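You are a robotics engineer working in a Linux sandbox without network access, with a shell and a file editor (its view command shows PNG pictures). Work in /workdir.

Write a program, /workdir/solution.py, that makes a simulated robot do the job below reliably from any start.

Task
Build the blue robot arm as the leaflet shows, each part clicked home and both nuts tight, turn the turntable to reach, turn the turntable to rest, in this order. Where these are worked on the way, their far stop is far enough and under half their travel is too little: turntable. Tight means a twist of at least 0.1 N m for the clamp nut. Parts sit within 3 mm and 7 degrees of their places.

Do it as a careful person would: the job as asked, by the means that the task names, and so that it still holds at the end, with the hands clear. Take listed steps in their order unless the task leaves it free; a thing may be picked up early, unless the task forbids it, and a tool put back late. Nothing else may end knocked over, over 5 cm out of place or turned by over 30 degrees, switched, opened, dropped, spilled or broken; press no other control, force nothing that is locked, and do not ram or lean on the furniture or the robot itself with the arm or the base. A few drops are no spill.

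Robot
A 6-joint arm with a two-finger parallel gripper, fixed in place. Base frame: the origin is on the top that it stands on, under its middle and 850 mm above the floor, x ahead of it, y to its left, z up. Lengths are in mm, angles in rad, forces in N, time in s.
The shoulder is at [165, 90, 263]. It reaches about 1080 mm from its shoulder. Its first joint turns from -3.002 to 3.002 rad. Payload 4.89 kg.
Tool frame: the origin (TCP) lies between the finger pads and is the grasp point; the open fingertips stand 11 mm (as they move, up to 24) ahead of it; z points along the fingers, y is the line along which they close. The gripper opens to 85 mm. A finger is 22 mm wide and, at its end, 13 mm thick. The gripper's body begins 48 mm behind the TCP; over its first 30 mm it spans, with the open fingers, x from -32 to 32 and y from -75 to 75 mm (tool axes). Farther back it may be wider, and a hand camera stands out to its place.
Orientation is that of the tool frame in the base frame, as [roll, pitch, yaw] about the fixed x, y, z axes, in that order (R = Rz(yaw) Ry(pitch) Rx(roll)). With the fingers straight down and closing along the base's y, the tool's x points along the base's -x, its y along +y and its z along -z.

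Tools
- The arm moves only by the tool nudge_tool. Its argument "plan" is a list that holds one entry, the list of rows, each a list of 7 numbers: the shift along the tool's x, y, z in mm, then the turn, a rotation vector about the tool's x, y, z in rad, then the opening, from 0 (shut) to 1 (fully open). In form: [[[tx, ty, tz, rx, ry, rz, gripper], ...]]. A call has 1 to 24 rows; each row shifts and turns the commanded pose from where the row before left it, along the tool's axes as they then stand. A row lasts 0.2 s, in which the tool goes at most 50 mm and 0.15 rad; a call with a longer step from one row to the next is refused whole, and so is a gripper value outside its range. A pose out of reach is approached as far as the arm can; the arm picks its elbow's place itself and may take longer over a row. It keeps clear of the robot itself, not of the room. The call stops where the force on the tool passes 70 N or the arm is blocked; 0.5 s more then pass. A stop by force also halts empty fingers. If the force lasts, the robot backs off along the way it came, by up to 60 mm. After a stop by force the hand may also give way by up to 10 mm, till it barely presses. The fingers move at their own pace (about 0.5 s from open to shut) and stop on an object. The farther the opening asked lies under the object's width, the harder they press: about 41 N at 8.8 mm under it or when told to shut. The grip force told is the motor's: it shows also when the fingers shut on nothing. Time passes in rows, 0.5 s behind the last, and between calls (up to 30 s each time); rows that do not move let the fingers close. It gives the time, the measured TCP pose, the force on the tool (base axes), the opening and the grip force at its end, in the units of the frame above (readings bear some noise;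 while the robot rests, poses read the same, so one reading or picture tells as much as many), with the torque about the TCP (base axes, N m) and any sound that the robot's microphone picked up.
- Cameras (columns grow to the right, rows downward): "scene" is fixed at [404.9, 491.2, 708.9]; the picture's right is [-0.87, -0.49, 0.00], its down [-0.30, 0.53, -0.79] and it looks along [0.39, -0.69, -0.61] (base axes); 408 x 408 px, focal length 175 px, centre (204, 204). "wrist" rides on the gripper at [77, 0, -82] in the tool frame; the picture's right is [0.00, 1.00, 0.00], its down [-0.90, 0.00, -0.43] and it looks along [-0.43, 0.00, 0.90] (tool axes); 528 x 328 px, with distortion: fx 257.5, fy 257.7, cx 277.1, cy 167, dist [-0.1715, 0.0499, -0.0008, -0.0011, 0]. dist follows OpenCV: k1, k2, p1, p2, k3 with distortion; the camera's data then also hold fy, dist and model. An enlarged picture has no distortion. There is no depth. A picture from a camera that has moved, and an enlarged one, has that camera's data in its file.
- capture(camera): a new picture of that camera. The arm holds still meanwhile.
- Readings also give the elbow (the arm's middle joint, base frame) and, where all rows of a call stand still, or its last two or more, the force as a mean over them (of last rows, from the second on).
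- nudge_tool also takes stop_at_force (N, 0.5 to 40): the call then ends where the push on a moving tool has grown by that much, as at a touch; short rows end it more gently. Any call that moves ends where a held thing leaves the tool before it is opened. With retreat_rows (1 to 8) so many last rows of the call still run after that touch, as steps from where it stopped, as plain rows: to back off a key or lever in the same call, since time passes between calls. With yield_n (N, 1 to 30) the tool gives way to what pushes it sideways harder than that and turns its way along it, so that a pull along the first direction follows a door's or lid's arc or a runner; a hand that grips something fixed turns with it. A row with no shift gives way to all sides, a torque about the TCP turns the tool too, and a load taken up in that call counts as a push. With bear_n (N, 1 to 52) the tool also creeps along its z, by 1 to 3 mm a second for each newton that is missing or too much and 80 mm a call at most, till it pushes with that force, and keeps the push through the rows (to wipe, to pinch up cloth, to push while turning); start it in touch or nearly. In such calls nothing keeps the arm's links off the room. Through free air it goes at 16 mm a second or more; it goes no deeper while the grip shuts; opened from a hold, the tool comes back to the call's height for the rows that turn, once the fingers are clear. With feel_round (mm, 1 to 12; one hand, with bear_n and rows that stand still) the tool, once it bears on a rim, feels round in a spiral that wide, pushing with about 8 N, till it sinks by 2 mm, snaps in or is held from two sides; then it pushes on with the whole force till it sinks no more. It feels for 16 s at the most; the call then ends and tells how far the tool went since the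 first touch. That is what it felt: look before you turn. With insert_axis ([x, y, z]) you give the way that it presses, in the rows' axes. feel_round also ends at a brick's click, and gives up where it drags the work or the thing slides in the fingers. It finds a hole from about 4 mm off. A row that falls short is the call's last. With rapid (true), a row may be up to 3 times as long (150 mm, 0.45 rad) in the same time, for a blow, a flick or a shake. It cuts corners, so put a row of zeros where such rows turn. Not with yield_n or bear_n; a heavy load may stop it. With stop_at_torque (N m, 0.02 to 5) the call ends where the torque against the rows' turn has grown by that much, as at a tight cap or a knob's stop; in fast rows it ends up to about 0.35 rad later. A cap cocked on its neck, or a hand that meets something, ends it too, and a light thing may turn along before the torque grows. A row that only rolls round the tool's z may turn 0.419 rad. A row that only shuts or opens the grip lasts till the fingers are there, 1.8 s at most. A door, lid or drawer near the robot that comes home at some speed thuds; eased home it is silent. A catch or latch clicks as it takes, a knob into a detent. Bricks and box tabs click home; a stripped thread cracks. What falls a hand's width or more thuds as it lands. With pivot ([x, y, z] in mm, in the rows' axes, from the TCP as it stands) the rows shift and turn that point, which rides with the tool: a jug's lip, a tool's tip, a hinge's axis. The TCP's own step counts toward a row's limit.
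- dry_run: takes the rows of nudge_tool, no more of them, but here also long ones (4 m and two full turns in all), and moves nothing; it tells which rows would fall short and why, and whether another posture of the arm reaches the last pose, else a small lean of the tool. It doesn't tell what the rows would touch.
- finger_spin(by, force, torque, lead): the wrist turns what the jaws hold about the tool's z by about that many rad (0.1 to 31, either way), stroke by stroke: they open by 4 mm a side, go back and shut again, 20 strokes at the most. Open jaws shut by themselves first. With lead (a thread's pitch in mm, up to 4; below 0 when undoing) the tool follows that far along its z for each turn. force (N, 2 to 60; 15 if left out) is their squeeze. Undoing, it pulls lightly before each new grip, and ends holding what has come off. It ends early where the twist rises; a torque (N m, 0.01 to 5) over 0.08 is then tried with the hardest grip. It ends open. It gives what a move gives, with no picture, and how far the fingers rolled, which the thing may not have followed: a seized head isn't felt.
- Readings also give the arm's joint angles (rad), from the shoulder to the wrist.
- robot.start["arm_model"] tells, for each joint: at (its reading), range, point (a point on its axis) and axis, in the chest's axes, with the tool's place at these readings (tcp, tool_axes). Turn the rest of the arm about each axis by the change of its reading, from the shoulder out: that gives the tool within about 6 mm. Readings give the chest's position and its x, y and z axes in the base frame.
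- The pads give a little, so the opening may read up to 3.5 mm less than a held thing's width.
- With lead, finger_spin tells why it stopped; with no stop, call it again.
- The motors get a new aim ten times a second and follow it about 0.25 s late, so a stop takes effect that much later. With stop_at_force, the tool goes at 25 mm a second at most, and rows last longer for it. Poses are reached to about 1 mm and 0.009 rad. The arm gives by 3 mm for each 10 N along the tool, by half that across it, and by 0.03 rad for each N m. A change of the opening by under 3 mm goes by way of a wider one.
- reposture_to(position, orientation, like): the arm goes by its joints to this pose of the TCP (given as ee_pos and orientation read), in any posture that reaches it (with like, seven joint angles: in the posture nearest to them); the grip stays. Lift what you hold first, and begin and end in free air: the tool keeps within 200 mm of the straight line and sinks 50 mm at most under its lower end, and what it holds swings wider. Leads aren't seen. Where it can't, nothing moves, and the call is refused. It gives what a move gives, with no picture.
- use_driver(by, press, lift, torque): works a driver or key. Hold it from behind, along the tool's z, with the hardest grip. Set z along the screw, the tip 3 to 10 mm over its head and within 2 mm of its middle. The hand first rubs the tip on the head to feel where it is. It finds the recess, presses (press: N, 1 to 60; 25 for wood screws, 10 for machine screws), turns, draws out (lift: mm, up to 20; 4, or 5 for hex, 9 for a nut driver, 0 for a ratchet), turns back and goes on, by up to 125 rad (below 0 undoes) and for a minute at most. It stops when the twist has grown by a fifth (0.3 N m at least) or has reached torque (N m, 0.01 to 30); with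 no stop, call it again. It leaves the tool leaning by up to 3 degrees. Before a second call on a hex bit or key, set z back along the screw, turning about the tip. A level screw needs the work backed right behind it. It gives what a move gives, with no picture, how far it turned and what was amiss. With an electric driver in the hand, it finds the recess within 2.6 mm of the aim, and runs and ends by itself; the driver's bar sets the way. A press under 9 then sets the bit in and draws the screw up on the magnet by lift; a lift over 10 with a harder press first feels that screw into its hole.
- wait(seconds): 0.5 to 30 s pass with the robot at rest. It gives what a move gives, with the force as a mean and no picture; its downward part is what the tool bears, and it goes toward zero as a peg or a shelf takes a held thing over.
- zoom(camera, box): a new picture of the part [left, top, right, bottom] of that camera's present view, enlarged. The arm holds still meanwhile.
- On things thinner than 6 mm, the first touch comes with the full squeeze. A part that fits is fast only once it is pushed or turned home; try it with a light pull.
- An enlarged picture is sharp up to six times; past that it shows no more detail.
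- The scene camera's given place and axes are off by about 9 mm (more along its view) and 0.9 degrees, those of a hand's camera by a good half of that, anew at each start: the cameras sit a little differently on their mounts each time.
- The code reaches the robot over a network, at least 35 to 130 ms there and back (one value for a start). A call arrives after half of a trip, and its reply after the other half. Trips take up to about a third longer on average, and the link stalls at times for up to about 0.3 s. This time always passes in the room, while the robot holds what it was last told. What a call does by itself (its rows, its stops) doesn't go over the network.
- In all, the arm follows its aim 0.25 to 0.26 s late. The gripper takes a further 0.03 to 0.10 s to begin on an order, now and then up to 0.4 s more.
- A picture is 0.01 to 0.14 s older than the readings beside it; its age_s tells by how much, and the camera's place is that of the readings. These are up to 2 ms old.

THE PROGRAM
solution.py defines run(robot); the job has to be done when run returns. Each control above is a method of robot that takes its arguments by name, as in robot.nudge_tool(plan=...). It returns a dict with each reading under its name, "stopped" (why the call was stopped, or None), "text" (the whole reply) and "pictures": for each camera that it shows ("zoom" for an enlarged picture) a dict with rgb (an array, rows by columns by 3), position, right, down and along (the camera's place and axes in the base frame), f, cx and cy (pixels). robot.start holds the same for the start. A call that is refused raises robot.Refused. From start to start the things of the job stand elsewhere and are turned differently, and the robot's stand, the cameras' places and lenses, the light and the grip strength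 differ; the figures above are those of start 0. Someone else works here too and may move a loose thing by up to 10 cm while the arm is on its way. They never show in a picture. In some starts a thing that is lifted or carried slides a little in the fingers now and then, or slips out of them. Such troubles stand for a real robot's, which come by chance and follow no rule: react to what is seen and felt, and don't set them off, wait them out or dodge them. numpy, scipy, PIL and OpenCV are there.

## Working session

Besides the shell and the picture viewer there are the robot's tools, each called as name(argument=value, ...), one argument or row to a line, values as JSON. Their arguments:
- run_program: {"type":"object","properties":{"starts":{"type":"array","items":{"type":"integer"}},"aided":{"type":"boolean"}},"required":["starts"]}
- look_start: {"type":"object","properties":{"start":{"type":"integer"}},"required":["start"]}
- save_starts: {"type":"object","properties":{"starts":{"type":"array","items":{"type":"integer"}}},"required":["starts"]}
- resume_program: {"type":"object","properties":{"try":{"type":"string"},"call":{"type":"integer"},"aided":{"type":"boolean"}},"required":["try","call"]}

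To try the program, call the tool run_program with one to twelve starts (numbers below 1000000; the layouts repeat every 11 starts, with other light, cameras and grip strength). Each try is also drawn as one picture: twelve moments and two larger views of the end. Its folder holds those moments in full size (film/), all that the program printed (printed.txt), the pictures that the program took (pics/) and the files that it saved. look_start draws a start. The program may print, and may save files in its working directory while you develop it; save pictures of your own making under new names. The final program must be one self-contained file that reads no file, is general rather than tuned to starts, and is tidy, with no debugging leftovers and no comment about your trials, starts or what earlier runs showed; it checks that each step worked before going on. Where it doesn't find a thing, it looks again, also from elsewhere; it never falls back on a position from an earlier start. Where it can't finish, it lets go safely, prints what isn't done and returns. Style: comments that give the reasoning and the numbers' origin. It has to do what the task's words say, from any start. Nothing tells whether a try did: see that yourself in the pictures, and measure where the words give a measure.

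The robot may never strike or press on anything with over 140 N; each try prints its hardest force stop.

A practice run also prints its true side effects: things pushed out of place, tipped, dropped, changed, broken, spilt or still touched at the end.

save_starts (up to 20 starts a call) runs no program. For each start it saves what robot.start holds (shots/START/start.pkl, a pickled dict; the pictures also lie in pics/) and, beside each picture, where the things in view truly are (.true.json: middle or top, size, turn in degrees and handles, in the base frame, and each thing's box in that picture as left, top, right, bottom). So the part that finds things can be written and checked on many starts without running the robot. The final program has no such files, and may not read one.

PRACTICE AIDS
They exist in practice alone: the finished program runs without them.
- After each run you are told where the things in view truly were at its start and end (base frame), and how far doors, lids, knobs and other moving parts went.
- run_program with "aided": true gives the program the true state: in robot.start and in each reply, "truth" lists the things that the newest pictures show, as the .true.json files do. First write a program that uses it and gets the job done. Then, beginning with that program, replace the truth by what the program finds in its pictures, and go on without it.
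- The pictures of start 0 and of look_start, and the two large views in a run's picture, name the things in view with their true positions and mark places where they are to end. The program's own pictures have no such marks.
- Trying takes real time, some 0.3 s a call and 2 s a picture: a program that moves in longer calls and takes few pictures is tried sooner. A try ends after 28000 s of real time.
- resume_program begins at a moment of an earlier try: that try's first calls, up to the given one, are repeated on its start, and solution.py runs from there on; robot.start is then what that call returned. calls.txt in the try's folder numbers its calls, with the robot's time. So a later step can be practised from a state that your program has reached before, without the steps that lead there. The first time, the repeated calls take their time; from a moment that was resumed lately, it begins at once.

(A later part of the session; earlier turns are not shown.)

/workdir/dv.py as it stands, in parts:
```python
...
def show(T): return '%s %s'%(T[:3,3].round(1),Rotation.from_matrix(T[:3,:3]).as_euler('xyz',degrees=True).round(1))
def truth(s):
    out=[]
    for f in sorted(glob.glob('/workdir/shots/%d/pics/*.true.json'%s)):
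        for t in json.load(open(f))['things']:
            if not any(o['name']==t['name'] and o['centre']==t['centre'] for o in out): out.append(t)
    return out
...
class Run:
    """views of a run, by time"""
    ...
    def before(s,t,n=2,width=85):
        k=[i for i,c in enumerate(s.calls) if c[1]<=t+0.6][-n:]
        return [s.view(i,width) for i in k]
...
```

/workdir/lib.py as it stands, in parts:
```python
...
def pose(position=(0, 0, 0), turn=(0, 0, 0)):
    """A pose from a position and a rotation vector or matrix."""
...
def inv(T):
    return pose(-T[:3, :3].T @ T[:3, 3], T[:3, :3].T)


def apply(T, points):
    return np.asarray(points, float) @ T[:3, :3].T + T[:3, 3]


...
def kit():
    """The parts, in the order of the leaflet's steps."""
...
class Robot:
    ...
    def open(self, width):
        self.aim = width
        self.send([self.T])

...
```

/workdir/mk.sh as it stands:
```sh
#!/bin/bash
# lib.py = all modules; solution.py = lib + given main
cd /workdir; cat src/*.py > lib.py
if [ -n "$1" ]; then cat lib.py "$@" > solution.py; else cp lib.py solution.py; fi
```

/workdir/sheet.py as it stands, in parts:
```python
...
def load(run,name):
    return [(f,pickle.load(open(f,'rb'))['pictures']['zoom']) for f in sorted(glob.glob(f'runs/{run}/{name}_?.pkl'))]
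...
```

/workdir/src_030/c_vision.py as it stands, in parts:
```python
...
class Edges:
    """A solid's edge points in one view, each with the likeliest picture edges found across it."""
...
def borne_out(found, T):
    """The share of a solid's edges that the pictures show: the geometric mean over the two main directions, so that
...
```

```bash
cd /workdir && python -c "
import cv2,numpy as np,glob
ims=[cv2.imread(sorted(glob.glob('shots/%d/pics/*scene*.png'%s))[0]) for s in range(0,11)]
ims=[cv2.resize(i[40:330,:],(480,341)) for i in ims]; ims.append(0*ims[0])
cv2.imwrite('m.png',np.vstack([np.hstack(ims[k:k+4]) for k in (0,4,8)]))"; sed -n 1,200p src/d_kit.py
```

```text
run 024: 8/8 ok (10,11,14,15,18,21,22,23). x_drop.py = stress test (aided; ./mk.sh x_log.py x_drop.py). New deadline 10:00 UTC
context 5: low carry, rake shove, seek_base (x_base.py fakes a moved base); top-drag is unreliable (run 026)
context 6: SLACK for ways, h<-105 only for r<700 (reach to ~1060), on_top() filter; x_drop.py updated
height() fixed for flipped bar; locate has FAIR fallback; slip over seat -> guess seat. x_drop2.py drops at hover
# ---------------------------------------------------------------- the kit
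# All sizes are measured on the kit itself. Each part is drawn as it sits in the leaflet: z up, the servo horns
# facing -y, the arm pointing along -x, and the origin at its foot (under its socket, if it has one).

SIDES = (-1, 1)
BOARD = (225, 88, 8)      # the plywood parts board: half its length and width, and its thickness
PLATE, DECK = 9.8, 68.5   # the tops of the base plate and of the turntable
STUD = (34.0, 16.1)       # the studs stand at plus and minus this x
POST_TOP = 88.4           # the clamp bar lies on the posts under the studs
REACH = np.radians(120)   # the turntable's mark and far stop; REST is its other stop, at 0


def span(half, middle=0.0):
    return middle - half, middle + half


def pocket(middle, inner, outer, z, colour):
    """Four walls round a pocket, from their inner and outer half sizes."""
    x, y = middle
    return ([wall(0, x + s * inner[0], x + s * outer[0], span(outer[1], y), z, colour) for s in SIDES]
            + [wall(1, y + s * inner[1], y + s * outer[1], span(inner[0], x), z, colour) for s in SIDES])


def cradle(x, inner, outer, back, slot, front, z):
    """A servo's seat: a back wall, and side walls with a slot for its lugs."""
    return ([wall(1, *back, span(inner, x), z, "blue")]
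            + [wall(0, x + s * inner, x + s * outer, y, z, "blue")
               for s in SIDES for y in ((slot[1], back[1]), (front, slot[0]))])


def socket(colour):
    """The block that goes over a 16 x 6 mm tenon."""
    return [box(span(11.9), span(6.9), (0, 21.9), colour, 0.5), box(span(9), span(4), (-0.05, 1), "hole", 0)]


def servo(colour, half, height, lugs, label, shaft, shoulder):
    """A lying servo with its lugs, its label and its white horn, whose tenon points up from shoulder."""
    x, y = shaft
    return [box(span(half[0]), span(half[1]), (0, height), colour, 0.7),
            box(span(lugs[0]), span(1.15, lugs[1]), (1.1, height - 1.2), colour, 0.4),
            box(span(label[0]), span(4.15, label[1]), (height - 1, height + 0.05), "white", 0),
            cylinder((x, height / 2), 5.5, (-half[1] - 2, -half[1]), colour, 1, sides=12),
            cylinder((x, height / 2), 7, span(3.9, y), "white", 1, sides=16),
            box(span(11, x), span(3.9, y), (height / 2 + 0.2, shoulder), "white", 0.7),
            tenon(span(8.05, x), span(3.05, y), (shoulder, shoulder + 17.4), "white")]


def claw_finger(colour, side):
    """side is 1 for the finger at the front, which bends out towards -y, and -1 for its mirror image."""
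    def mirrored(points):
        return [(x, side * y) for x, y in points]

    return ([box((4.2 * s, 7.9 * s), span(7.9), (0, 11.9), colour) for s in SIDES]
            + [box(span(4.2), (4.2 * s, 7.9 * s), (0, 11.9), colour) for s in SIDES]
            + [prism(mirrored([(-7, 2.8), (-7, -7.7), (-30, -18.2), (-33.2, -10.2)]), (0, 10.1), colour, radius=0.5),
               prism(mirrored([(-30.7, -14.8), (-32.7, -17.9), (-58, -3.3), (-58, 4.8), (-50.3, 4.8)]),
                     (0, 10.1), colour, radius=0.5),
               box((-57.8, -49.3), (4.8 * side, 5.9 * side), (0.5, 9.6), "black", 0),
               box(span(6), (7.9 * side, 10.5 * side), (0, 5), colour)])


def base_pieces():
    screws = [cylinder((x, 55.4 * s), 2.6, (8, 9.4), "grey", radius=0, sides=10) for x in (-89.4, 121.2) for s in SIDES]
    return ([box((-99.6, 131.6), span(65.8), (0, 9), "white", 1), cylinder((0, 0), 47.8, (9, 62), "white", sides=28),
             box(span(28, 97.6), span(19.8, -22.1), (9, 12), "black"),
             box(span(19.3, 98), span(2.2, -9), (12, 21), "black"), box(span(14.3, 98), span(2.2, -35), (12, 21), "black")]
            + [cylinder((98.2 + 12 * s, 31.9), 2.7, (8, 9.1), "brass", radius=0, sides=12) for s in SIDES]
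            + pocket((98.2, 31.9), (26.6, 15.5), (30, 18.8), (9, 17.9), "white") + screws)


def turntable_pieces():
    return ([cylinder((0, 0), 47.7, (63.1, DECK), "blue", sides=48),
             prism([(-47.8, 0), (-37.8, 5.3), (-37.8, -5.3)], (DECK - 1, DECK + 0.05), "white", radius=0)]
            + cradle(0, 20.5, 24, (27.5, 31), (-2.4, 1.2), -10.8, (DECK, 78.7))
            + [cylinder((s * STUD[0], STUD[1]), 6.45, (DECK, POST_TOP), "blue", radius=0.6) for s in SIDES]
            + [cylinder((s * STUD[0], STUD[1]), 2.55, (POST_TOP, 102.8), "grey", radius=0.6, sides=12) for s in SIDES])


SHAPES = {
    "base": base_pieces(),
    "turntable": turntable_pieces(),
    "stand": base_pieces() + turntable_pieces(),
    "parts board": [box(span(BOARD[0]), span(BOARD[1]), (0, BOARD[2]), "wood")]
    + [tenon(span(8, x), span(3, y), (BOARD[2], 23.6), "grey") for x, y in ((-178.3, 38.1), (-92.2, -62))],
    "battery pack": [box(span(25.85), span(14.85), (0, 21.7), "orange", 1.5),
                     box((19.6, 22), span(14.95), (1.6, 21.8), "black", 1.5)],
    "control board": [box(span(27), span(17.9), (8, 9.5), "black", 0), box((15.1, 28.9), span(5.95), (9.5, 19.7), "grey", 0.4),
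                      box(span(17), span(0.4, 13), (0, 8), "hand", 0), box(span(12), span(0.4, -13), (0, 8), "hand", 0)]
    + [cylinder((-20, 4.5 * s), 3.2, (9.5, 16.5), "grey", sides=12) for s in SIDES],
    "shoulder servo": servo("black", (19.75, 18.35), 20.2, (26.85, -8.75), (15.1, 13.8), (-10, -27.85), 20.8),
    "clamp bar": [box(span(42.9), span(7.95), (0, 7.8), "blue")]
    + [cylinder((s * STUD[0], 0), 3.1, (-0.05, 7.85), "hole", radius=0, sides=16) for s in SIDES],
    "clamp nut": [cylinder((0, 0), 8.35, (3.8, 12.8), "brass", radius=0.4), cylinder((0, 0), 5.4, (0, 3.8), "brass", sides=16),
                  cylinder((0, 0), 2.8, (-0.05, 12.85), "hole", radius=0, sides=12)],
    "upper arm": socket("blue") + cradle(-11.5, 16.4, 19.9, (28.9, 32.5), (7.2, 10.2), -0.9, (101.1, 109))
    + [prism([(-11.9, 21.9), (11.9, 21.9), (3.3, 96.1), (-26.7, 96.1)], span(3.9), "blue", 1),
       prism([(-2.5, 21.9), (2.5, 21.9), (-9, 96.1), (-14, 96.1)], (3.9, 7), "blue", 1),
       prism([(7, 71), (7, 96.1), (27.9, 96.1)], span(3, -11.6), "blue", 0),
       box(span(19.9, -11.5), (-3.8, 32.5), (96.1, 101.1), "blue", 0.6)],
    "elbow servo": servo("purple", (15.65, 14.8), 17, (22.85, -5), (12.1, 10.55), (-7.95, -24.25), 17.5),
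    "servo clip": [box(span(24.1), span(6.95), (22, 26), "white", 0.5)]
    + [box((20.5 * s, 24.2 * s), span(6.95), (0, 22), "white") for s in SIDES],
    "forearm": socket("green") + [box((-101, 0), span(2.9), (0.4, 21.8), "green", 0.5),
                                  box(span(10.8, -101), span(6.9), (0.3, 21.8), "green", 0.7),
                                  tenon(span(8, -101), span(2.95), (21.8, 39.3), "green")],
    "claw plate": socket("blue") + pocket((-26.05, 0), (6.4, 11.9), (9.5, 15), (4.4, 12.7), "blue")
    + [box((-40, -11.9), span(13), (0, 4.4), "blue", 0.7), box((-63.7, -40), span(24.8), (0, 4.4), "blue", 1)]
    + [tenon(span(4, -53.05), span(4, 12 * s), (4.4, 19.9), "blue", rise=2) for s in SIDES],
    "claw servo": [box(span(5.95), span(11.35), (0, 21.3), "red", 0.6), box(span(5.95), span(16), (15.2, 17.6), "red", 0.4),
                   cylinder((0, -5.55), 5.4, (21.3, 26), "red", radius=0.5, sides=16),
                   cylinder((0, -5.55), 5.15, (26, 29.4), "white", radius=0.5, sides=16),
                   cylinder((0, 1.4), 2.8, (21.3, 25), "red", radius=0.6, sides=12)],
    "green claw finger": claw_finger("green", 1),
    "blue claw finger": claw_finger("blue", -1),
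}
SOLIDS = {name: Solid(pieces, 0.8 if name == "clamp nut" else 1.5) for name, pieces in SHAPES.items()}


def resting_attitudes(solid, weight_at, symmetries):
    """The rotations in which a solid lies still on a level surface, and the tilt that it takes to tip it from each."""
    hull = ConvexHull(solid.corners)
    downs, tilts = [], []
    for plane in hull.equations[np.argsort(-hull.equations @ np.r_[weight_at, 1])]:
        down, height = plane[:3], -plane @ np.r_[weight_at, 1]
        if any(angle(S[:3, :3] @ down, other) < 0.2 for other in downs for S in symmetries):
            continue
        feet = solid.corners[solid.corners @ down + plane[3] > -0.3]
        flat = (feet - weight_at) @ axes(down, np.eye(3)[np.abs(down).argmin()])[:, :2]
        tilt = np.arctan2(-ConvexHull(flat, qhull_options="QJ").equations[:, 2].max(), height)
        if tilt > 0.12:
            downs.append(down)
            tilts.append(tilt)
    return [axes(-down, np.eye(3)[np.abs(down).argmin()]).T for down in downs], tilts


class Part:
    """One of the kit's parts, with where it belongs and what is known of it now.

    It sits at seat in the frame of its carrier, and goes in by depth. Each of its grips is a block of it
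    that the pads may squeeze: (x span, y span, z span, the axis that they close along[, a turn about z]).
    """

    def __init__(self, name, colour, carrier, seat, depth, grips, symmetries=(), shape=None):
        self.name, self.colour, self.carrier, self.seat, self.depth = name, colour, carrier, pose(seat), depth
        self.grips, self.symmetries = grips, [np.eye(4), *symmetries]
        self.solid = solid = SOLIDS[shape or name]
        grid = np.stack(np.meshgrid(*(np.arange(a + 0.7, b, 1.5) for a, b in zip(solid.low, solid.high))), -1).reshape(-1, 3)
        self.weight_at = grid[solid.distance(grid) < 0].mean(0)
        self.rests, self.steadiness = resting_attitudes(solid, self.weight_at, self.symmetries)
        self.threaded = shape == "clamp nut"
        self.clicks = not name.startswith("clamp")
        self.T = None                 # where it was last seen; None while that isn't known
        self.not_at = []              # where it seemed to be from afar, and was not
        self.seated = self.cleared = False

    def grasps(self):
        return Grasps(self)

    def falls_to(self, up, rest):
        """Whether the part topples into this resting attitude if it is let go on the bench with this direction of it up."""
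        arms = self.solid.corners - self.weight_at
        for _ in range(200):
            foot = arms[(arms @ up).argmin()]
            up = unit(up + 0.03 * unit(foot - up * (foot @ up)))
        return any(angle(S[:3, :3] @ up, rest[2]) < 0.1 for S in self.symmetries)

    @property
    def middle(self):
        return apply(self.T, self.solid.centre)

    @property
    def size(self):
        """The height of a picture that holds all of it."""
        return 2 * self.solid.reach + 22


def kit():
    """The parts, in the order of the leaflet's steps."""
    def nut(name, side):
        return Part(name, "gold", "clamp bar", (side * STUD[0], 0, 7.8), 7, [(span(2), span(8.35), (3.8, 12.8), 1)],
                    [pose(turn=Z * k * np.pi / 12) for k in range(1, 24)], "clamp nut")

    def finger(colour, side):
        return Part(colour + " claw finger", colour, "claw plate", (-53.05, -12 * side, 4.4), 16,
                    [((-32, -10), span(4.6, 0.5 * side), (0, 10.1), 1, 0.44 * side), ((-30, -7), span(9, -9 * side), (0, 10.1), 2),
                     ((-58, 7.9), span(4, 0.75 * side), (0, 10.1), 0), (span(7.5), span(7.9), (5.5, 11.9), 1)])

    half_turns = [about((0, 0, 3.9), np.pi * axis) for axis in (Z, X, Y)]
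    return [
        Part("battery pack", "orange", "base", (97.8, 31.9, 10.2), 9,
             [(span(24), span(14.85), (1.5, 20.2), 1), (span(25.85), span(13), (1.5, 20.2), 0), (span(24), span(13), (0, 21.7), 2)]),
        Part("control board", "black", "base", (97.4, -22.2, 15.8), 6,
             [(span(26), span(17.9), (6.5, 9.5), 1), ((15.5, 28.5), span(5.95), (9.5, 19.7), 1),
              ((-27, 28.9), span(4), (8, 10.5), 0)]),
        Part("shoulder servo", "black", "turntable", (0, 8.2, DECK + 0.4), 10,
             [(span(19), span(18.35), (0.7, 19.5), 1), (span(19.75), (-7, 17.6), (0.7, 19.5), 0), (span(19), span(17.6), (0, 20.2), 2)]),
        Part("clamp bar", "blue", "turntable", (0, STUD[1], POST_TOP + 0.4), 15,
             [(span(40), span(7.95), (0, 7.8), 1), (span(28), span(7.9), (0, 7.8), 2)], half_turns),
        nut("left clamp nut", -1),
```

View /workdir/m.png

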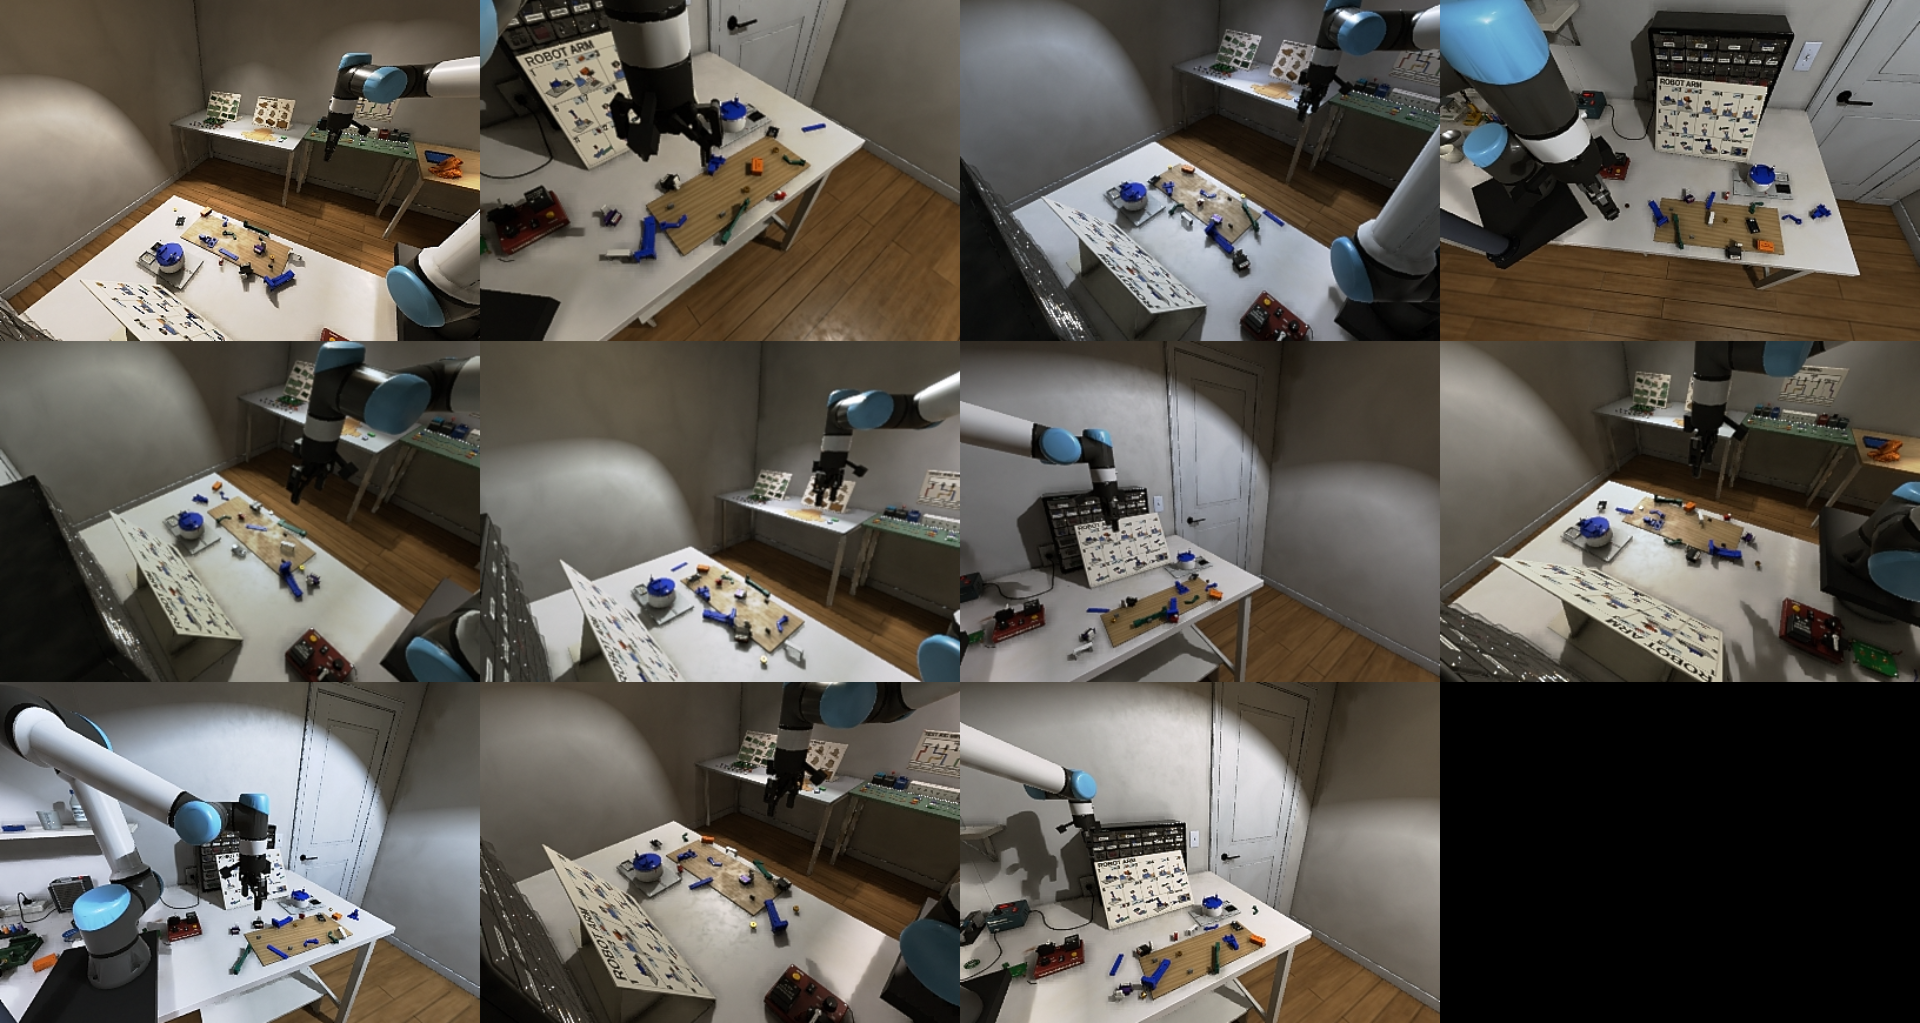

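```bash
cd /workdir && cat dv.py; cat t46.py; sed -n 95,215p src/c_vision.py
```

```text
import pickle,json,glob,time,sys
exec(open('/workdir/lib.py').read())
np.set_printoptions(suppress=True,precision=2,linewidth=200)
def show(T): return '%s %s'%(T[:3,3].round(1),Rotation.from_matrix(T[:3,:3]).as_euler('xyz',degrees=True).round(1))
def truth(s):
    out=[]
    for f in sorted(glob.glob('/workdir/shots/%d/pics/*.true.json'%s)):
        for t in json.load(open(f))['things']:
            if not any(o['name']==t['name'] and o['centre']==t['centre'] for o in out): out.append(t)
    return out
def mkview(d,mount,white):
    v=View(dict(rgb=d['rgb'],f=d['f'],cx=d['centre'][0]+.5,cy=d['centre'][1]+.5,position=d['told'][:3,3],along=d['told'][:3,2],right=d['told'][:3,0]),mount,white)
    v.hand=hand_solid(d['width']),d['T']; v.kind=d.get('kind'); return v
def overlay(view,items,zoom=1):
    im=(255*np.clip(view.rgb[...,::-1]*.85,0,1)**.6).astype(np.uint8).copy()
    im=cv2.resize(im,None,fx=zoom,fy=zoom)
    for solid,T in items:
        e=Edges(solid,T,view,1,[],500)
        if len(e.points):
            for p,s in zip(view.project(apply(T,e.points))[0],e.support(T)): cv2.circle(im,tuple(int(k) for k in ((p+.5)*zoom-.5)*16),12,(0,255,255) if s>.3 else (255,0,255),-1,cv2.LINE_AA,4)
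    return im
def montage(ims,cols,name='m.png'):
    ims=list(ims)
    while len(ims)%cols: ims.append(ims[0]*0)
    cv2.imwrite(name,np.vstack([np.hstack(ims[i:i+cols]) for i in range(0,len(ims),cols)]))

import re,os
from PIL import Image
class Run:
    """views of a run, by time"""
    def __init__(s,r,st):
        s.d=glob.glob('/workdir/runs/%03d_start%d'%(r,st))[0]; s.log=open(s.d+'/log.txt').read().split('\n')
        l=[x for x in s.log if 'calibrated True' in x][0]; n=[float(v) for v in re.findall(r'-?\d+\.?\d*',l.split('True')[1])]
        s.base=pose(n[:3],np.radians(n[5])*Z); s.mount=pose(n[6:9],np.array(n[9:12])/1000)
        s.calls=[(int(a.split()[0]),float(a.split()[1])) for a in open(s.d+'/calls.txt') if 'zoom' in a and a.split()[0].isdigit()]
        s.files=sorted(glob.glob(s.d+'/pics/*_zoom.png'),key=lambda f:int(os.path.basename(f).split('_')[0]))
        s.white=white_of(np.array(Image.open(s.files[1]).convert('RGB')))
    def view(s,i,width=85):
        f=s.files[i]; d=json.load(open(f[:-3]+'json')); d['rgb']=np.array(Image.open(f).convert('RGB'))
        v=View(d,s.mount,s.white); v.hand=hand_solid(width),v.told@inv(CAMERA); return v
    def before(s,t,n=2,width=85):
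        k=[i for i,c in enumerate(s.calls) if c[1]<=t+0.6][-n:]
        return [s.view(i,width) for i in k]
    def examines(s):
        cur=None
        for l in s.log:
            if '==' in l: cur=l.split('==')[1].split('  ')[0].replace('ASIDE','').split(' rt')[0].strip()
            if ' examine ' in l:
                n=[float(v) for v in re.findall(r'-?\d+\.?\d*',l.split('moved')[0])]
                yield cur,n[0],n[1],pose(n[2:5],Rotation.from_euler('xyz',n[5:8],degrees=True).as_matrix())
def load_state(f):
    d=pickle.load(open(f,'rb')); b=Bench(); b.base,b.turntable,b.board=d['base'],d['turntable'],d['board']
    for p,(T,s) in zip(b.parts,d['parts']): p.T,p.seated=T,s
    return b,d
def why(b,p,twist=0):
    pl=Planner(b,p); gr=p.grasps; cnt=collections.Counter(); sp=pl.here
    bounds=gr.slant(p.T,STEEPEST)+gr.hold
    for s,g in zip(*np.nonzero(np.isfinite(bounds))):
        if gr.own_cost(g)==np.inf: continue
        T=p.T@p.symmetries[s]@gr.G[g]; w=gr.width[g]; bx=swept(w,TIGHT,APPROACH); c=apply(T,box_corners(bx))
        if links(T) is None or links(drawn_back(T,APPROACH)) is None or links(raised(T,35)) is None: k='reach'
        elif (c[:,2]-b.ground(c,2)).min()<=1.2: k='ground'
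        elif not sp.off_furniture(c): k='furn hand'
        elif nearest(apply(inv(T),sp.points),bx[:4])<1.5: k='fingers'
        elif nearest(apply(inv(T),sp.points),bx)<1.5: k='body'
        elif not sp.arm_fits(T): k='arm'
        elif sp.grip_cost(T,w,TIGHT,35)==np.inf: k='lift'
        else: k='ok'
        cnt[w,k]+=1
    print(dict(cnt))
import glob,re,collections,numpy as np
# examine supports of parts that were then taken
S=collections.defaultdict(list)
for f in glob.glob('runs/0[23]*_start*/log.txt'):
    if int(f[5:8])<28: continue
    cur=None;last=None
    for l in open(f):
        if '==' in l: cur=l.split('==')[1].split('  ')[0].replace('ASIDE','').split(' rt')[0].strip()
        if ' examine ' in l: last=float(l.split()[2])
        if ' holds ' in l and last: S[cur].append(last); last=None
for k,v in S.items(): print(k,len(v),np.sort(v)[:6],np.median(v))

# ---------------------------------------------------------------- fitting solids to pictures

def hidden(points, origin, blockers):
    """Which of these points lie behind one of the (solid, pose) pairs, seen from origin."""
    mask = np.zeros(len(points), bool)
    rays, far = unit(points - origin), np.linalg.norm(points - origin, axis=1)
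    for solid, T in blockers:
        middle = apply(T, solid.centre) - origin
        near = np.flatnonzero(~mask & ((rays @ middle) ** 2 >= middle @ middle - solid.reach ** 2))
        if len(near):
            mask[near] = solid.cast(apply(inv(T), origin), rays[near] @ T[:3, :3])[0] < far[near] - 1.5
    return mask


def outline(solid, origin, most=500, aside=0.5):
    """The edge points of a solid that show from origin, all in the solid's own frame.

    Returns their numbers, places, the directions across them and the colours on their two sides
    (-1 where the background shows).
    """
    e = solid.edges
    look = unit(e[:, :3] - origin)
    facing1, facing2 = (look * e[:, 6:9]).sum(1) < 0, (look * e[:, 9:12]).sum(1) < 0
    bend = (e[:, 6:9] * e[:, 9:12]).sum(1)
    rim = facing1 != facing2
    end_on = np.abs((look * e[:, 3:6]).sum(1)) > 0.95
    index = np.flatnonzero((rim | (facing1 & (bend < 0.9))) & ~end_on)
    if len(index) > most:
        index = index[np.linspace(0, len(index) - 1, most).astype(int)]
    e, look, rim, bend = e[index], look[index], rim[index], bend[index]
    outward = e[:, 6:9] + e[:, 9:12]
    across = unit(np.cross(e[:, 3:6], look))
    across *= np.where((across * outward).sum(1) < 0, -1, 1)[:, None]
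    # A rounded edge shows where the sight line grazes it, or, seen from the front, at its crest.
    points = e[:, :3] + e[:, 12:13] * (np.where(rim[:, None], across, unit(outward)) - outward / (1 + bend[:, None]))
    far = np.linalg.norm(e[:, :3] - origin, axis=1)
    free = solid.cast(origin, look, shrink=0.05)[0] > far - 0.3
    index, points, across, far, corner = index[free], points[free], across[free], far[free], e[free, :3]
    colours, normals = [], []
    for sign in (-1, 1):
        length, face = solid.cast(origin, unit(corner + sign * aside * across - origin))
        colours.append(np.where(np.isfinite(length), solid.colours[solid.owner[face]], -1))
        normals.append(solid.planes[face, :3])
    shows = (colours[0] != colours[1]) | ((colours[0] >= 0) & ((normals[0] * normals[1]).sum(1) < 0.9))
    return index[shows], points[shows], across[shows], np.column_stack(colours)[shows]


class Edges:
    """A solid's edge points in one view, each with the likeliest picture edges found across it."""

    def __init__(self, solid, T, view, reach, blockers, most):
        origin = view.camera[:3, 3]
        index, points, across, colours = outline(solid, apply(inv(T), origin), most)
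        world = apply(T, points)
        pixels, depth = view.project(world)
        keep = view.inside(pixels, 3) & (depth > 20)
        keep[keep] = ~hidden(world[keep], origin, list(blockers) + ([view.hand] if view.hand else []))
        self.view, self.index, self.points, self.colours = view, index[keep], points[keep], colours[keep]
        pixels, world = pixels[keep], world[keep]
        along = unit(view.project(world + 0.1 * solid.edges[self.index, 3:6] @ T[:3, :3].T)[0] - pixels)
        normal = along[:, ::-1] * [1, -1]
        side = view.project(world + 0.1 * across[keep] @ T[:3, :3].T)[0] - pixels
        self.normal = normal * np.where((normal * side).sum(1) < 0, -1, 1)[:, None]
        self.scale = view.scale(apply(T, solid.centre))
        self.found = self.worth = np.zeros((0, 4))
        if len(pixels):
            self.search(pixels, along, reach)

    def search(self, pixels, along, reach):
        step = int(np.clip(2 ** np.floor(np.log2(reach * self.scale / 8)), 1, 4))
        half = int(reach * self.scale / step) + 4
        tones, maps = self.view.blurred(step)
        line = pixels[:, None] + step * np.arange(-half, half + 1)[:, None] * self.normal[:, None]
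        profile = sum(sample(tones, line + k * step * along[:, None]) for k in (-2, 0, 2)) / 3
        change = np.square(profile[:, 2:] - profile[:, :-2])
        slope = np.sqrt(change.sum(2))
        before, here, after = slope[:, :-2], slope[:, 1:-1], slope[:, 2:]
        contrast = (change[:, 1:-1] / (4 * profile[:, 2:-2] + 0.08)).sum(2)       # grain grows with the root of the light
        worth = np.where((here >= before) & (here > after), contrast / (contrast + 0.035 ** 2), 0)
        # The colours on both sides have to be the solid's; a background is anything but the same colour.
        inner, outer = self.colours[:, :1], self.colours[:, 1:]
        own = np.where(inner < 0, outer, inner)
        distinct = own <= COLOURS.index("black")
        for colour, beside in ((inner, line[:, :-4]), (outer, line[:, 4:])):
            match = lookup(maps, beside, np.where(colour < 0, own, colour))
            worth = worth * np.where(colour >= 0, 0.1 + 0.9 * match, 1 - 0.75 * distinct * match)
        worth = worth * self.view.inside(line[:, 2:-2], 1)
        best = np.argsort(-worth, axis=1)[:, :4]
        before, here, after, self.worth = (np.take_along_axis(a, best, 1) for a in (before, here, after, worth))
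        fraction = np.clip(0.5 * (after - before) / np.maximum(2 * here - before - after, 1e-6), -0.5, 0.5)
        self.found = (pixels * self.normal).sum(1)[:, None] + step * (best + 2 - half + fraction)

    def misses(self, T):
        """From each edge point to its candidates, in mm at the solid's distance."""
        return (self.found - (self.view.project(apply(T, self.points))[0] * self.normal).sum(1)[:, None]) / self.scale

    def pulls(self, T, spread):
        """For each point: its expected miss, its weight, and how a shift of the point would change the miss."""
        miss = self.misses(T)
        spread = np.hypot(spread, 0.6 / self.scale)
        chance = self.worth * np.exp(-0.5 * (miss / spread) ** 2)
        total = chance.sum(1)
        camera = self.view.camera
        local = apply(inv(camera), apply(T, self.points))
        lever = np.column_stack([self.normal, -(self.normal * local[:, :2]).sum(1) / local[:, 2]])
        lever *= self.view.f / self.scale / local[:, 2:]
        weight = total / (total + 0.15) / spread ** 2
        return (chance * miss).sum(1) / (total + 1e-9), weight, lever @ camera[:3, :3].T

    def support(self, T):
        """For each point, from 0 to 1: whether the picture has a fitting edge right there."""
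        spread = np.hypot(0.3, 0.8 / self.scale)
        return (self.worth * np.exp(-0.5 * (self.misses(T) / spread) ** 2)).max(1, initial=0)


def borne_out(found, T):
    """The share of a solid's edges that the pictures show: the geometric mean over the two main directions, so that
    a few long lines which happen to run along it count for little."""
    shown = weight = 0.0
    for edges in found:
```

```bash
cd /workdir && sed -n 215,262p src/c_vision.py; cat > t50.py <<'E'
from dv import *
# per-view support of the last examine before a successful hold
import multiprocessing as mp
K={p.name:p for p in kit()}
def one(a):
    r,st=a; R=Run(r,st); out=[]; last=None; cur=None
    for l in R.log:
        if '==' in l: cur=l.split('==')[1].split('  ')[0].replace('ASIDE','').split(' rt')[0].strip()
        if ' examine ' in l:
            n=[float(v) for v in re.findall(r'-?\d+\.?\d*',l.split('moved')[0])]
            last=(n[0],n[1],pose(n[2:5],Rotation.from_euler('xyz',n[5:8],degrees=True).as_matrix()),l.count("'o"))
        if ' holds ' in l and last:
            t,s,T,nv=last; last=None
            if s>0.46: continue
            vs=R.before(t,nv); sol=K[cur].solid
            es=[Edges(sol,T,v,1,(),400) for v in vs]
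            out.append((round(min(borne_out([e],T) for e in es),2),[round(float(borne_out([e],T)),2) for e in es],[len(e.points) for e in es],s,cur,r,st,t))
    return out
runs=[(int(d[5:8]),int(d.split('start')[1])) for d in glob.glob('runs/0[23]*_start*') if 28<=int(d[5:8])<=33 and os.path.exists(d+'/log.txt') and os.path.exists(d+'/pics')]
print(len(runs))
with mp.Pool(2) as P: res=sum(P.map(one,runs),[])
print(len(res))
for x in sorted(res)[:25]: print(x)
E
./mk.sh; timeout 500 python t50.py
```

```text
    for edges in found:
        spans = edges.normal[:, :, None] * edges.normal[:, None, :]
        whole = spans.sum(0) + 4 * np.eye(2)
        share = np.linalg.det(np.tensordot(edges.support(T), spans, 1)) / np.linalg.det(whole)
        shown += len(spans) * np.sqrt(max(share, 0))
        weight += len(spans)
    return shown / max(weight, 30)


def twisted(T, twist, point):
    return pose(twist[:3]) @ about(point, twist[3:]) @ T


SPREADS = np.array([0.5, 0.5, 0.35, 0.35, 0.25, 0.25, 0.18, 0.18])      # shares of the reach, narrowing step by step
ALIKE = 0.2                                                             # neighbouring points err alike: five count as one
CLOSELY, WIDELY = (3, 1.5, 1), (12, 6, 3, 1.5)                          # how far edges are sought, round by round
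score_of = operator.itemgetter(1)                                       # of a (pose, score) pair


def fit(solid, T, views, reaches, blockers=(), loose=(20, 20, 20, 1, 1, 1), frame=None, most=400, first=None):
    """Moves a solid till its edges lie on the pictures' edges. Returns its pose and the share of edges borne out.

    reaches tells how far (mm) edges are sought in each round, and loose how far the pose may be from the given one:
    mm along and rad about the axes of frame (if none is given, the base's axes through the solid's middle).
    The search begins at the pose first, if that is given.
    """
    prior, frame = T, pose(apply(T, solid.centre)) if frame is None else frame
    hinge = apply(inv(T), frame[:3, 3])
    T = T if first is None else first
    turned = np.kron(np.eye(2), frame[:3, :3])
    stiffness = turned @ np.diag(1 / np.square(loose)) @ turned.T
    for reach in reaches:
        found = [Edges(solid, T, view, reach, blockers, most) for view in views]
        for spread in reach * SPREADS:
            middle = apply(T, hinge)
            A, b = stiffness.copy(), stiffness @ np.r_[frame[:3, 3] - middle, rotvec(prior @ inv(T))]
            for edges in found:
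                miss, weight, lever = edges.pulls(T, spread)
                J = np.hstack([lever, np.cross(apply(T, edges.points) - middle, lever)])
                A += ALIKE * J.T @ (J * weight[:, None])
                b += ALIKE * J.T @ (weight * miss)
            T = twisted(T, np.linalg.solve(A, b), middle)
    return T, borne_out(found, T)


def calibrate(solid, T, views):
    """Finds the camera's true pose in its told one, from views all round a solid that stands on the bench.

49
196
(np.float64(0.0), [0.0, 0.57], [0, 284], 0.42, 'green claw finger', 29, 53, 1166.0)
(np.float64(0.21), [0.21, 0.5], [265, 266], 0.36, 'battery pack', 28, 37, 108.0)
(np.float64(0.21), [0.54, 0.21], [322, 321], 0.38, 'forearm', 29, 52, 1124.0)
(np.float64(0.22), [0.46, 0.22], [270, 258], 0.33, 'control board', 28, 41, 160.0)
(np.float64(0.23), [0.23, 0.56], [265, 233], 0.41, 'battery pack', 32, 59, 102.0)
(np.float64(0.23), [0.49, 0.23], [267, 259], 0.37, 'control board', 32, 65, 155.0)
(np.float64(0.24), [0.45, 0.24], [271, 258], 0.34, 'control board', 32, 63, 172.0)
(np.float64(0.24), [0.49, 0.24], [261, 242], 0.39, 'control board', 30, 51, 215.0)
(np.float64(0.24), [0.58, 0.24], [263, 248], 0.42, 'control board', 33, 25, 174.0)
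(np.float64(0.25), [0.51, 0.25], [258, 260], 0.37, 'control board', 33, 31, 220.0)
(np.float64(0.26), [0.26, 0.41], [301, 275], 0.42, 'control board', 33, 24, 326.0)
(np.float64(0.26), [0.36, 0.26], [328, 360], 0.32, 'forearm', 28, 37, 956.0)
(np.float64(0.26), [0.46, 0.26], [248, 274], 0.35, 'control board', 29, 45, 168.0)
(np.float64(0.26), [0.47, 0.26], [269, 259], 0.36, 'control board', 29, 52, 190.0)
(np.float64(0.26), [0.5, 0.26], [246, 274], 0.38, 'control board', 28, 34, 152.0)
(np.float64(0.27), [0.27, 0.48], [257, 270], 0.38, 'control board', 30, 56, 217.0)
(np.float64(0.27), [0.4, 0.27], [329, 360], 0.33, 'forearm', 32, 59, 1033.0)
(np.float64(0.27), [0.51, 0.27], [261, 241], 0.4, 'control board', 32, 62, 169.0)
(np.float64(0.27), [0.51, 0.27], [265, 244], 0.38, 'control board', 33, 62, 219.0)
(np.float64(0.27), [0.56, 0.27], [262, 249], 0.42, 'control board', 28, 36, 164.0)
(np.float64(0.28), [0.41, 0.28], [264, 266], 0.34, 'battery pack', 30, 55, 114.0)
(np.float64(0.28), [0.48, 0.28], [261, 268], 0.39, 'control board', 29, 46, 154.0)
(np.float64(0.28), [0.5, 0.28], [267, 260], 0.41, 'control board', 28, 38, 162.0)
(np.float64(0.28), [0.5, 0.28], [271, 258], 0.39, 'control board', 33, 30, 162.0)
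(np.float64(0.28), [0.53, 0.28], [248, 273], 0.39, 'control board', 30, 56, 165.0)
```

```bash
cd /workdir && cat > t51.py <<'E'
from dv import *
# board pose per layout, parts and tester in the board frame
B={}
for f in sorted(glob.glob('runs/0[23]*_start*/state*.pkl')):
    st=int(f.split('start')[1].split('/')[0]); d=pickle.load(open(f,'rb'))
    if d['board'] is not None: B[st%11]=d['board']
for s in sorted(B):
    P=np.array([apply(inv(B[s]),t['centre']) for t in truth(s) if t['name'] not in('turntable','robot arm base')])
    base=[apply(inv(B[s]),t['centre']) for t in truth(s) if t['name']=='turntable'][0]
    f=sorted(glob.glob('shots/%d/pics/*scene*.png'%s))[0]; c=json.load(open(f[:-3]+'json')); im=np.array(Image.open(f).convert('RGB')).astype(float)
    red=(im[...,0]>2.2*im[...,1])&(im[...,0]>2.2*im[...,2])&(im[...,0]>30)
    v,u=np.nonzero(red); ray=np.array(c['along'])+((u+.5-c['cx'])/c['f'])[:,None]*np.array(c['right'])+((v+.5-c['cy'])/c['f'])[:,None]*np.array(c['down'])
    W=np.array(c['position'])+ray*((25-c['position'][2])/ray[:,2])[:,None]; Q=apply(inv(B[s]),W); Q=Q[(Q[:,0]<-280)&(Q[:,0]>-700)&(Q[:,1]>100)&(Q[:,1]<400)]
    print(s,show(B[s]),'parts',P.min(0)[:2].round(),P.max(0)[:2].round(),'base',base[:2].round(),'tester',np.percentile(Q[:,:2],[1,99],axis=0).round().T.tolist() if len(Q) else None,'robot',apply(inv(B[s]),(60,0,0))[:2].round())
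E
python t51.py
```

```text
0 [710.4   5.7   0. ] [ 0.  0. -0.] parts [-243. -106.] [364. 107.] base [159. 202.] tester [[-542.0, -407.0], [157.0, 267.0]] robot [-650.   -6.]
1 [ 505.9 -498.4    0. ] [  0.    0.  -44.9] parts [-335. -110.] [376. 107.] base [159. 203.] tester [[-548.0, -410.0], [165.0, 268.0]] robot [-668.   38.]
2 [710.4   5.9   0. ] [ 0.  0. -0.] parts [-285. -115.] [224. 121.] base [158. 202.] tester [[-540.0, -442.0], [153.0, 253.0]] robot [-650.   -6.]
3 [ 506.2 -498.1    0. ] [  0.    0.  -44.9] parts [-350.  -99.] [380. 119.] base [159. 203.] tester [[-469.0, -368.0], [145.0, 240.0]] robot [-668.   37.]
4 [710.    4.7   0. ] [ 0.  0. -0.] parts [-292. -123.] [342. 123.] base [159. 203.] tester [[-523.0, -413.0], [158.0, 257.0]] robot [-650.   -5.]
5 [710.9   5.7   0. ] [0.  0.  0.1] parts [-264. -103.] [319. 118.] base [158. 202.] tester [[-463.0, -402.0], [177.0, 265.0]] robot [-651.   -5.]
6 [710.6   4.9   0. ] [0.  0.  0.1] parts [-301. -107.] [236. 124.] base [233. 207.] tester [[-512.0, -386.0], [134.0, 233.0]] robot [-651.   -4.]
7 [610.3   5.1   0. ] [ 0.   0.  -0.1] parts [-252. -105.] [355. 123.] base [241. 199.] tester [[-481.0, -378.0], [160.0, 260.0]] robot [-550.   -6.]
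8 [710.2   4.9   0. ] [ 0.  0. -0.] parts [-281.  -74.] [365. 126.] base [159. 203.] tester [[-536.0, -406.0], [148.0, 252.0]] robot [-650.   -5.]
9 [710.3   5.5   0. ] [0.  0.  0.1] parts [-299. -114.] [327. 118.] base [159. 202.] tester [[-522.0, -399.0], [156.0, 250.0]] robot [-650.   -5.]
10 [710.2   4.5   0. ] [ 0.   0.  -0.1] parts [-295.  -64.] [199. 575.] base [158. 204.] tester [[-530.0, -398.0], [146.0, 265.0]] robot [-650.   -5.]
```

```bash
cd /workdir && for s in 26 27; do echo "--- $s"; grep -v "nudge_ {}\|wait {}" runs/034_start$s/log.txt | cut -c1-170 | sed -n '/DROP upper/,$p' | head -16; done; for s in 62 30; do echo "--- $s"; grep -v "nudge_ {}\|wait {}" runs/034_start$s/log.txt | cut -c1-170 | tac | sed '/DROP/q' | tac | head -14; done; grep -h DROP runs/034_start*/log.txt | cut -c1-170
```

```text
--- 26
 914   DROP upper arm 20/20 [846.8 198.8 176.3] -> [([844.0, 202.0, 145.0], 0.0, 6)]
 914   SETBACK it slipped out of the fingers
 914 == upper arm  rt 1113 cpu 173
 924   examine 0.14 [857.7 185.6  88.9][-0.7 -1.4 -0.4] moved 2.8 0.03 ['o35', 'o36']
 924   search 2 {'upper arm': 0.0}
 961   search 2 {'upper arm': 0.0}
1019   search 9 {'upper arm': 0.0}
1119   search 23 {'upper arm': 0.0}
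1219   search 23 {'upper arm': 0.0}
1219 GIVING UP Traceback (most recent call last):
  File "solution.py", line 2479, in run
    try: job.do()
         ~~~~~~^^
  File "solution.py", line 2394, in do
    self.build()
    ~~~~~~~~~~^^
--- 27
 897   DROP upper arm 22/22 [849.5 198.  175.2] -> [([845.0, 201.0, 145.0], 1.0, 6)]
 897   SETBACK it slipped out of the fingers
 897 == upper arm  rt 1210 cpu 216
 906   examine 0.14 [856.3 184.2  98.4][-0.2 -0.1  0.2] moved 8.6 0.01 ['o37', 'o38']
 906   search 2 {'upper arm': 0.0}
 944   search 2 {'upper arm': 0.0}
1002   search 9 {'upper arm': 0.0}
1104   search 23 {'upper arm': 0.0}
1207   search 23 {'upper arm': 0.0}
1207 GIVING UP Traceback (most recent call last):
  File "solution.py", line 2479, in run
    try: job.do()
         ~~~~~~^^
  File "solution.py", line 2394, in do
    self.build()
    ~~~~~~~~~~^^
--- 62
 766   DROP right clamp nut 14/14 [887.  213.8 123.7] -> [([930.0, 200.0, 18.0], -157.0, 28)]
 766   SETBACK it slipped out of the fingers
 766 == right clamp nut  rt 1078 cpu 239
 773   examine 0.09 [890.9 213.2  96.7][ 1.1 -0.8 -2.9] moved 5.5 0.03 ['o35', 'o36']
 773   search 2 {'right cla': 0.57}
 773   examine 0.47 [927.5 197.9  14.9][  -0.   -27.8 -108.2] moved 4.2 0.11 ['o37', 'o38']
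 784   examine 0.35 [930.5 201.9   9.8][  -0.2    0.1 -110.9] moved 5.0 0.49 ['o39', 'o40']
 784   search 2 {'right cla': 0.37}
 784   shove None
 784   shove None
 784   SETBACK no grip on it was found
 784 == right clamp nut  rt 1464 cpu 447
 821   examine 0.30 [930.3 201.7   9.8][  -0.2   -0.  -116.5] moved 0.3 0.10 ['o41', 'o42']
 821   search 2 {'right cla': 0.4}
--- 30
 351   DROP clamp bar 17/17 [869.9 223.7 121.9] -> [([889.0, 308.0, 4.0], -2.0, 180)]
 351   SETBACK it slipped out of the fingers
 351 == clamp bar  rt 448 cpu 127
 357   examine 0.13 [871.6 219.2  86.1][-4.6 -0.9 -1.2] moved 3.8 0.08 ['o17', 'o18']
 357   search 2 {'clamp bar': 0.28}
 357   examine 0.31 [888.5 310.4   3.5][-58.    0.2 178.8] moved 3.8 0.35 ['o19', 'o20']
 370   examine 0.46 [888.3 308.7   1.8][-12.4  -0.2 177.9] moved 0.8 0.79 ['o21', 'o22']
 370   shove None
 370   shove None
 370   SETBACK no grip on it was found
 370 == clamp bar  rt 636 cpu 271
 411   examine 0.70 [888.5 307.6   0.1][ -0.1  -0.  178.4] moved 1.7 0.22 ['o23', 'o24']
 411   shove None
 411   shove None
 281   DROP shoulder servo 14/14 [869.9 207.6 112.8] -> [([866.0, 201.0, 94.0], -7.0, 16)]
 515   DROP clamp bar 19/19 [870.5 220.2 121.2] -> [([869.0, 221.0, 93.0], 0.0, 0)]
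 791   DROP right clamp nut 19/19 [903.8 221.6 122.7] -> [([834.0, 221.0, 104.0], 104.0, 0), ([967.0, 198.0, 34.0], 78.0, 90)]
 193   DROP battery pack 16/16 [967.4 238.4  42.2] -> [([967.0, 235.0, 27.0], 0.0, 11)]
 337   DROP shoulder servo 20/20 [869.2 206.7 110.5] -> [([869.0, 207.0, 89.0], 0.0, 0)]
 914   DROP upper arm 20/20 [846.8 198.8 176.3] -> [([844.0, 202.0, 145.0], 0.0, 6)]
 193   DROP control board 15/15 [966.7 184.6  45.1] -> [([968.0, 183.0, 27.0], 0.0, 0)]
 276   DROP shoulder servo 12/12 [871.3 206.6 110.4] -> [([869.0, 207.0, 93.0], 1.0, 14)]
 897   DROP upper arm 22/22 [849.5 198.  175.2] -> [([845.0, 201.0, 145.0], 1.0, 6)]
 253   DROP shoulder servo 26/26 [869.7 209.8 106.9] -> [([869.0, 210.0, 97.0], -1.0, 2)]
 351   DROP clamp bar 17/17 [869.9 223.7 121.9] -> [([889.0, 308.0, 4.0], -2.0, 180)]
 149   DROP battery pack 24/24 [951.3 227.4  41.2] -> [([951.0, 226.0, 29.0], -2.0, 3)]
 329   DROP shoulder servo 15/15 [851.9 203.1 110.5] -> [([850.0, 203.0, 93.0], -3.0, 14)]
 423   DROP clamp bar 10/10 [851.9 216.8 121.7] -> [([852.0, 217.0, 93.0], 176.0, 0)]
 766   DROP right clamp nut 14/14 [887.  213.8 123.7] -> [([930.0, 200.0, 18.0], -157.0, 28)]
```

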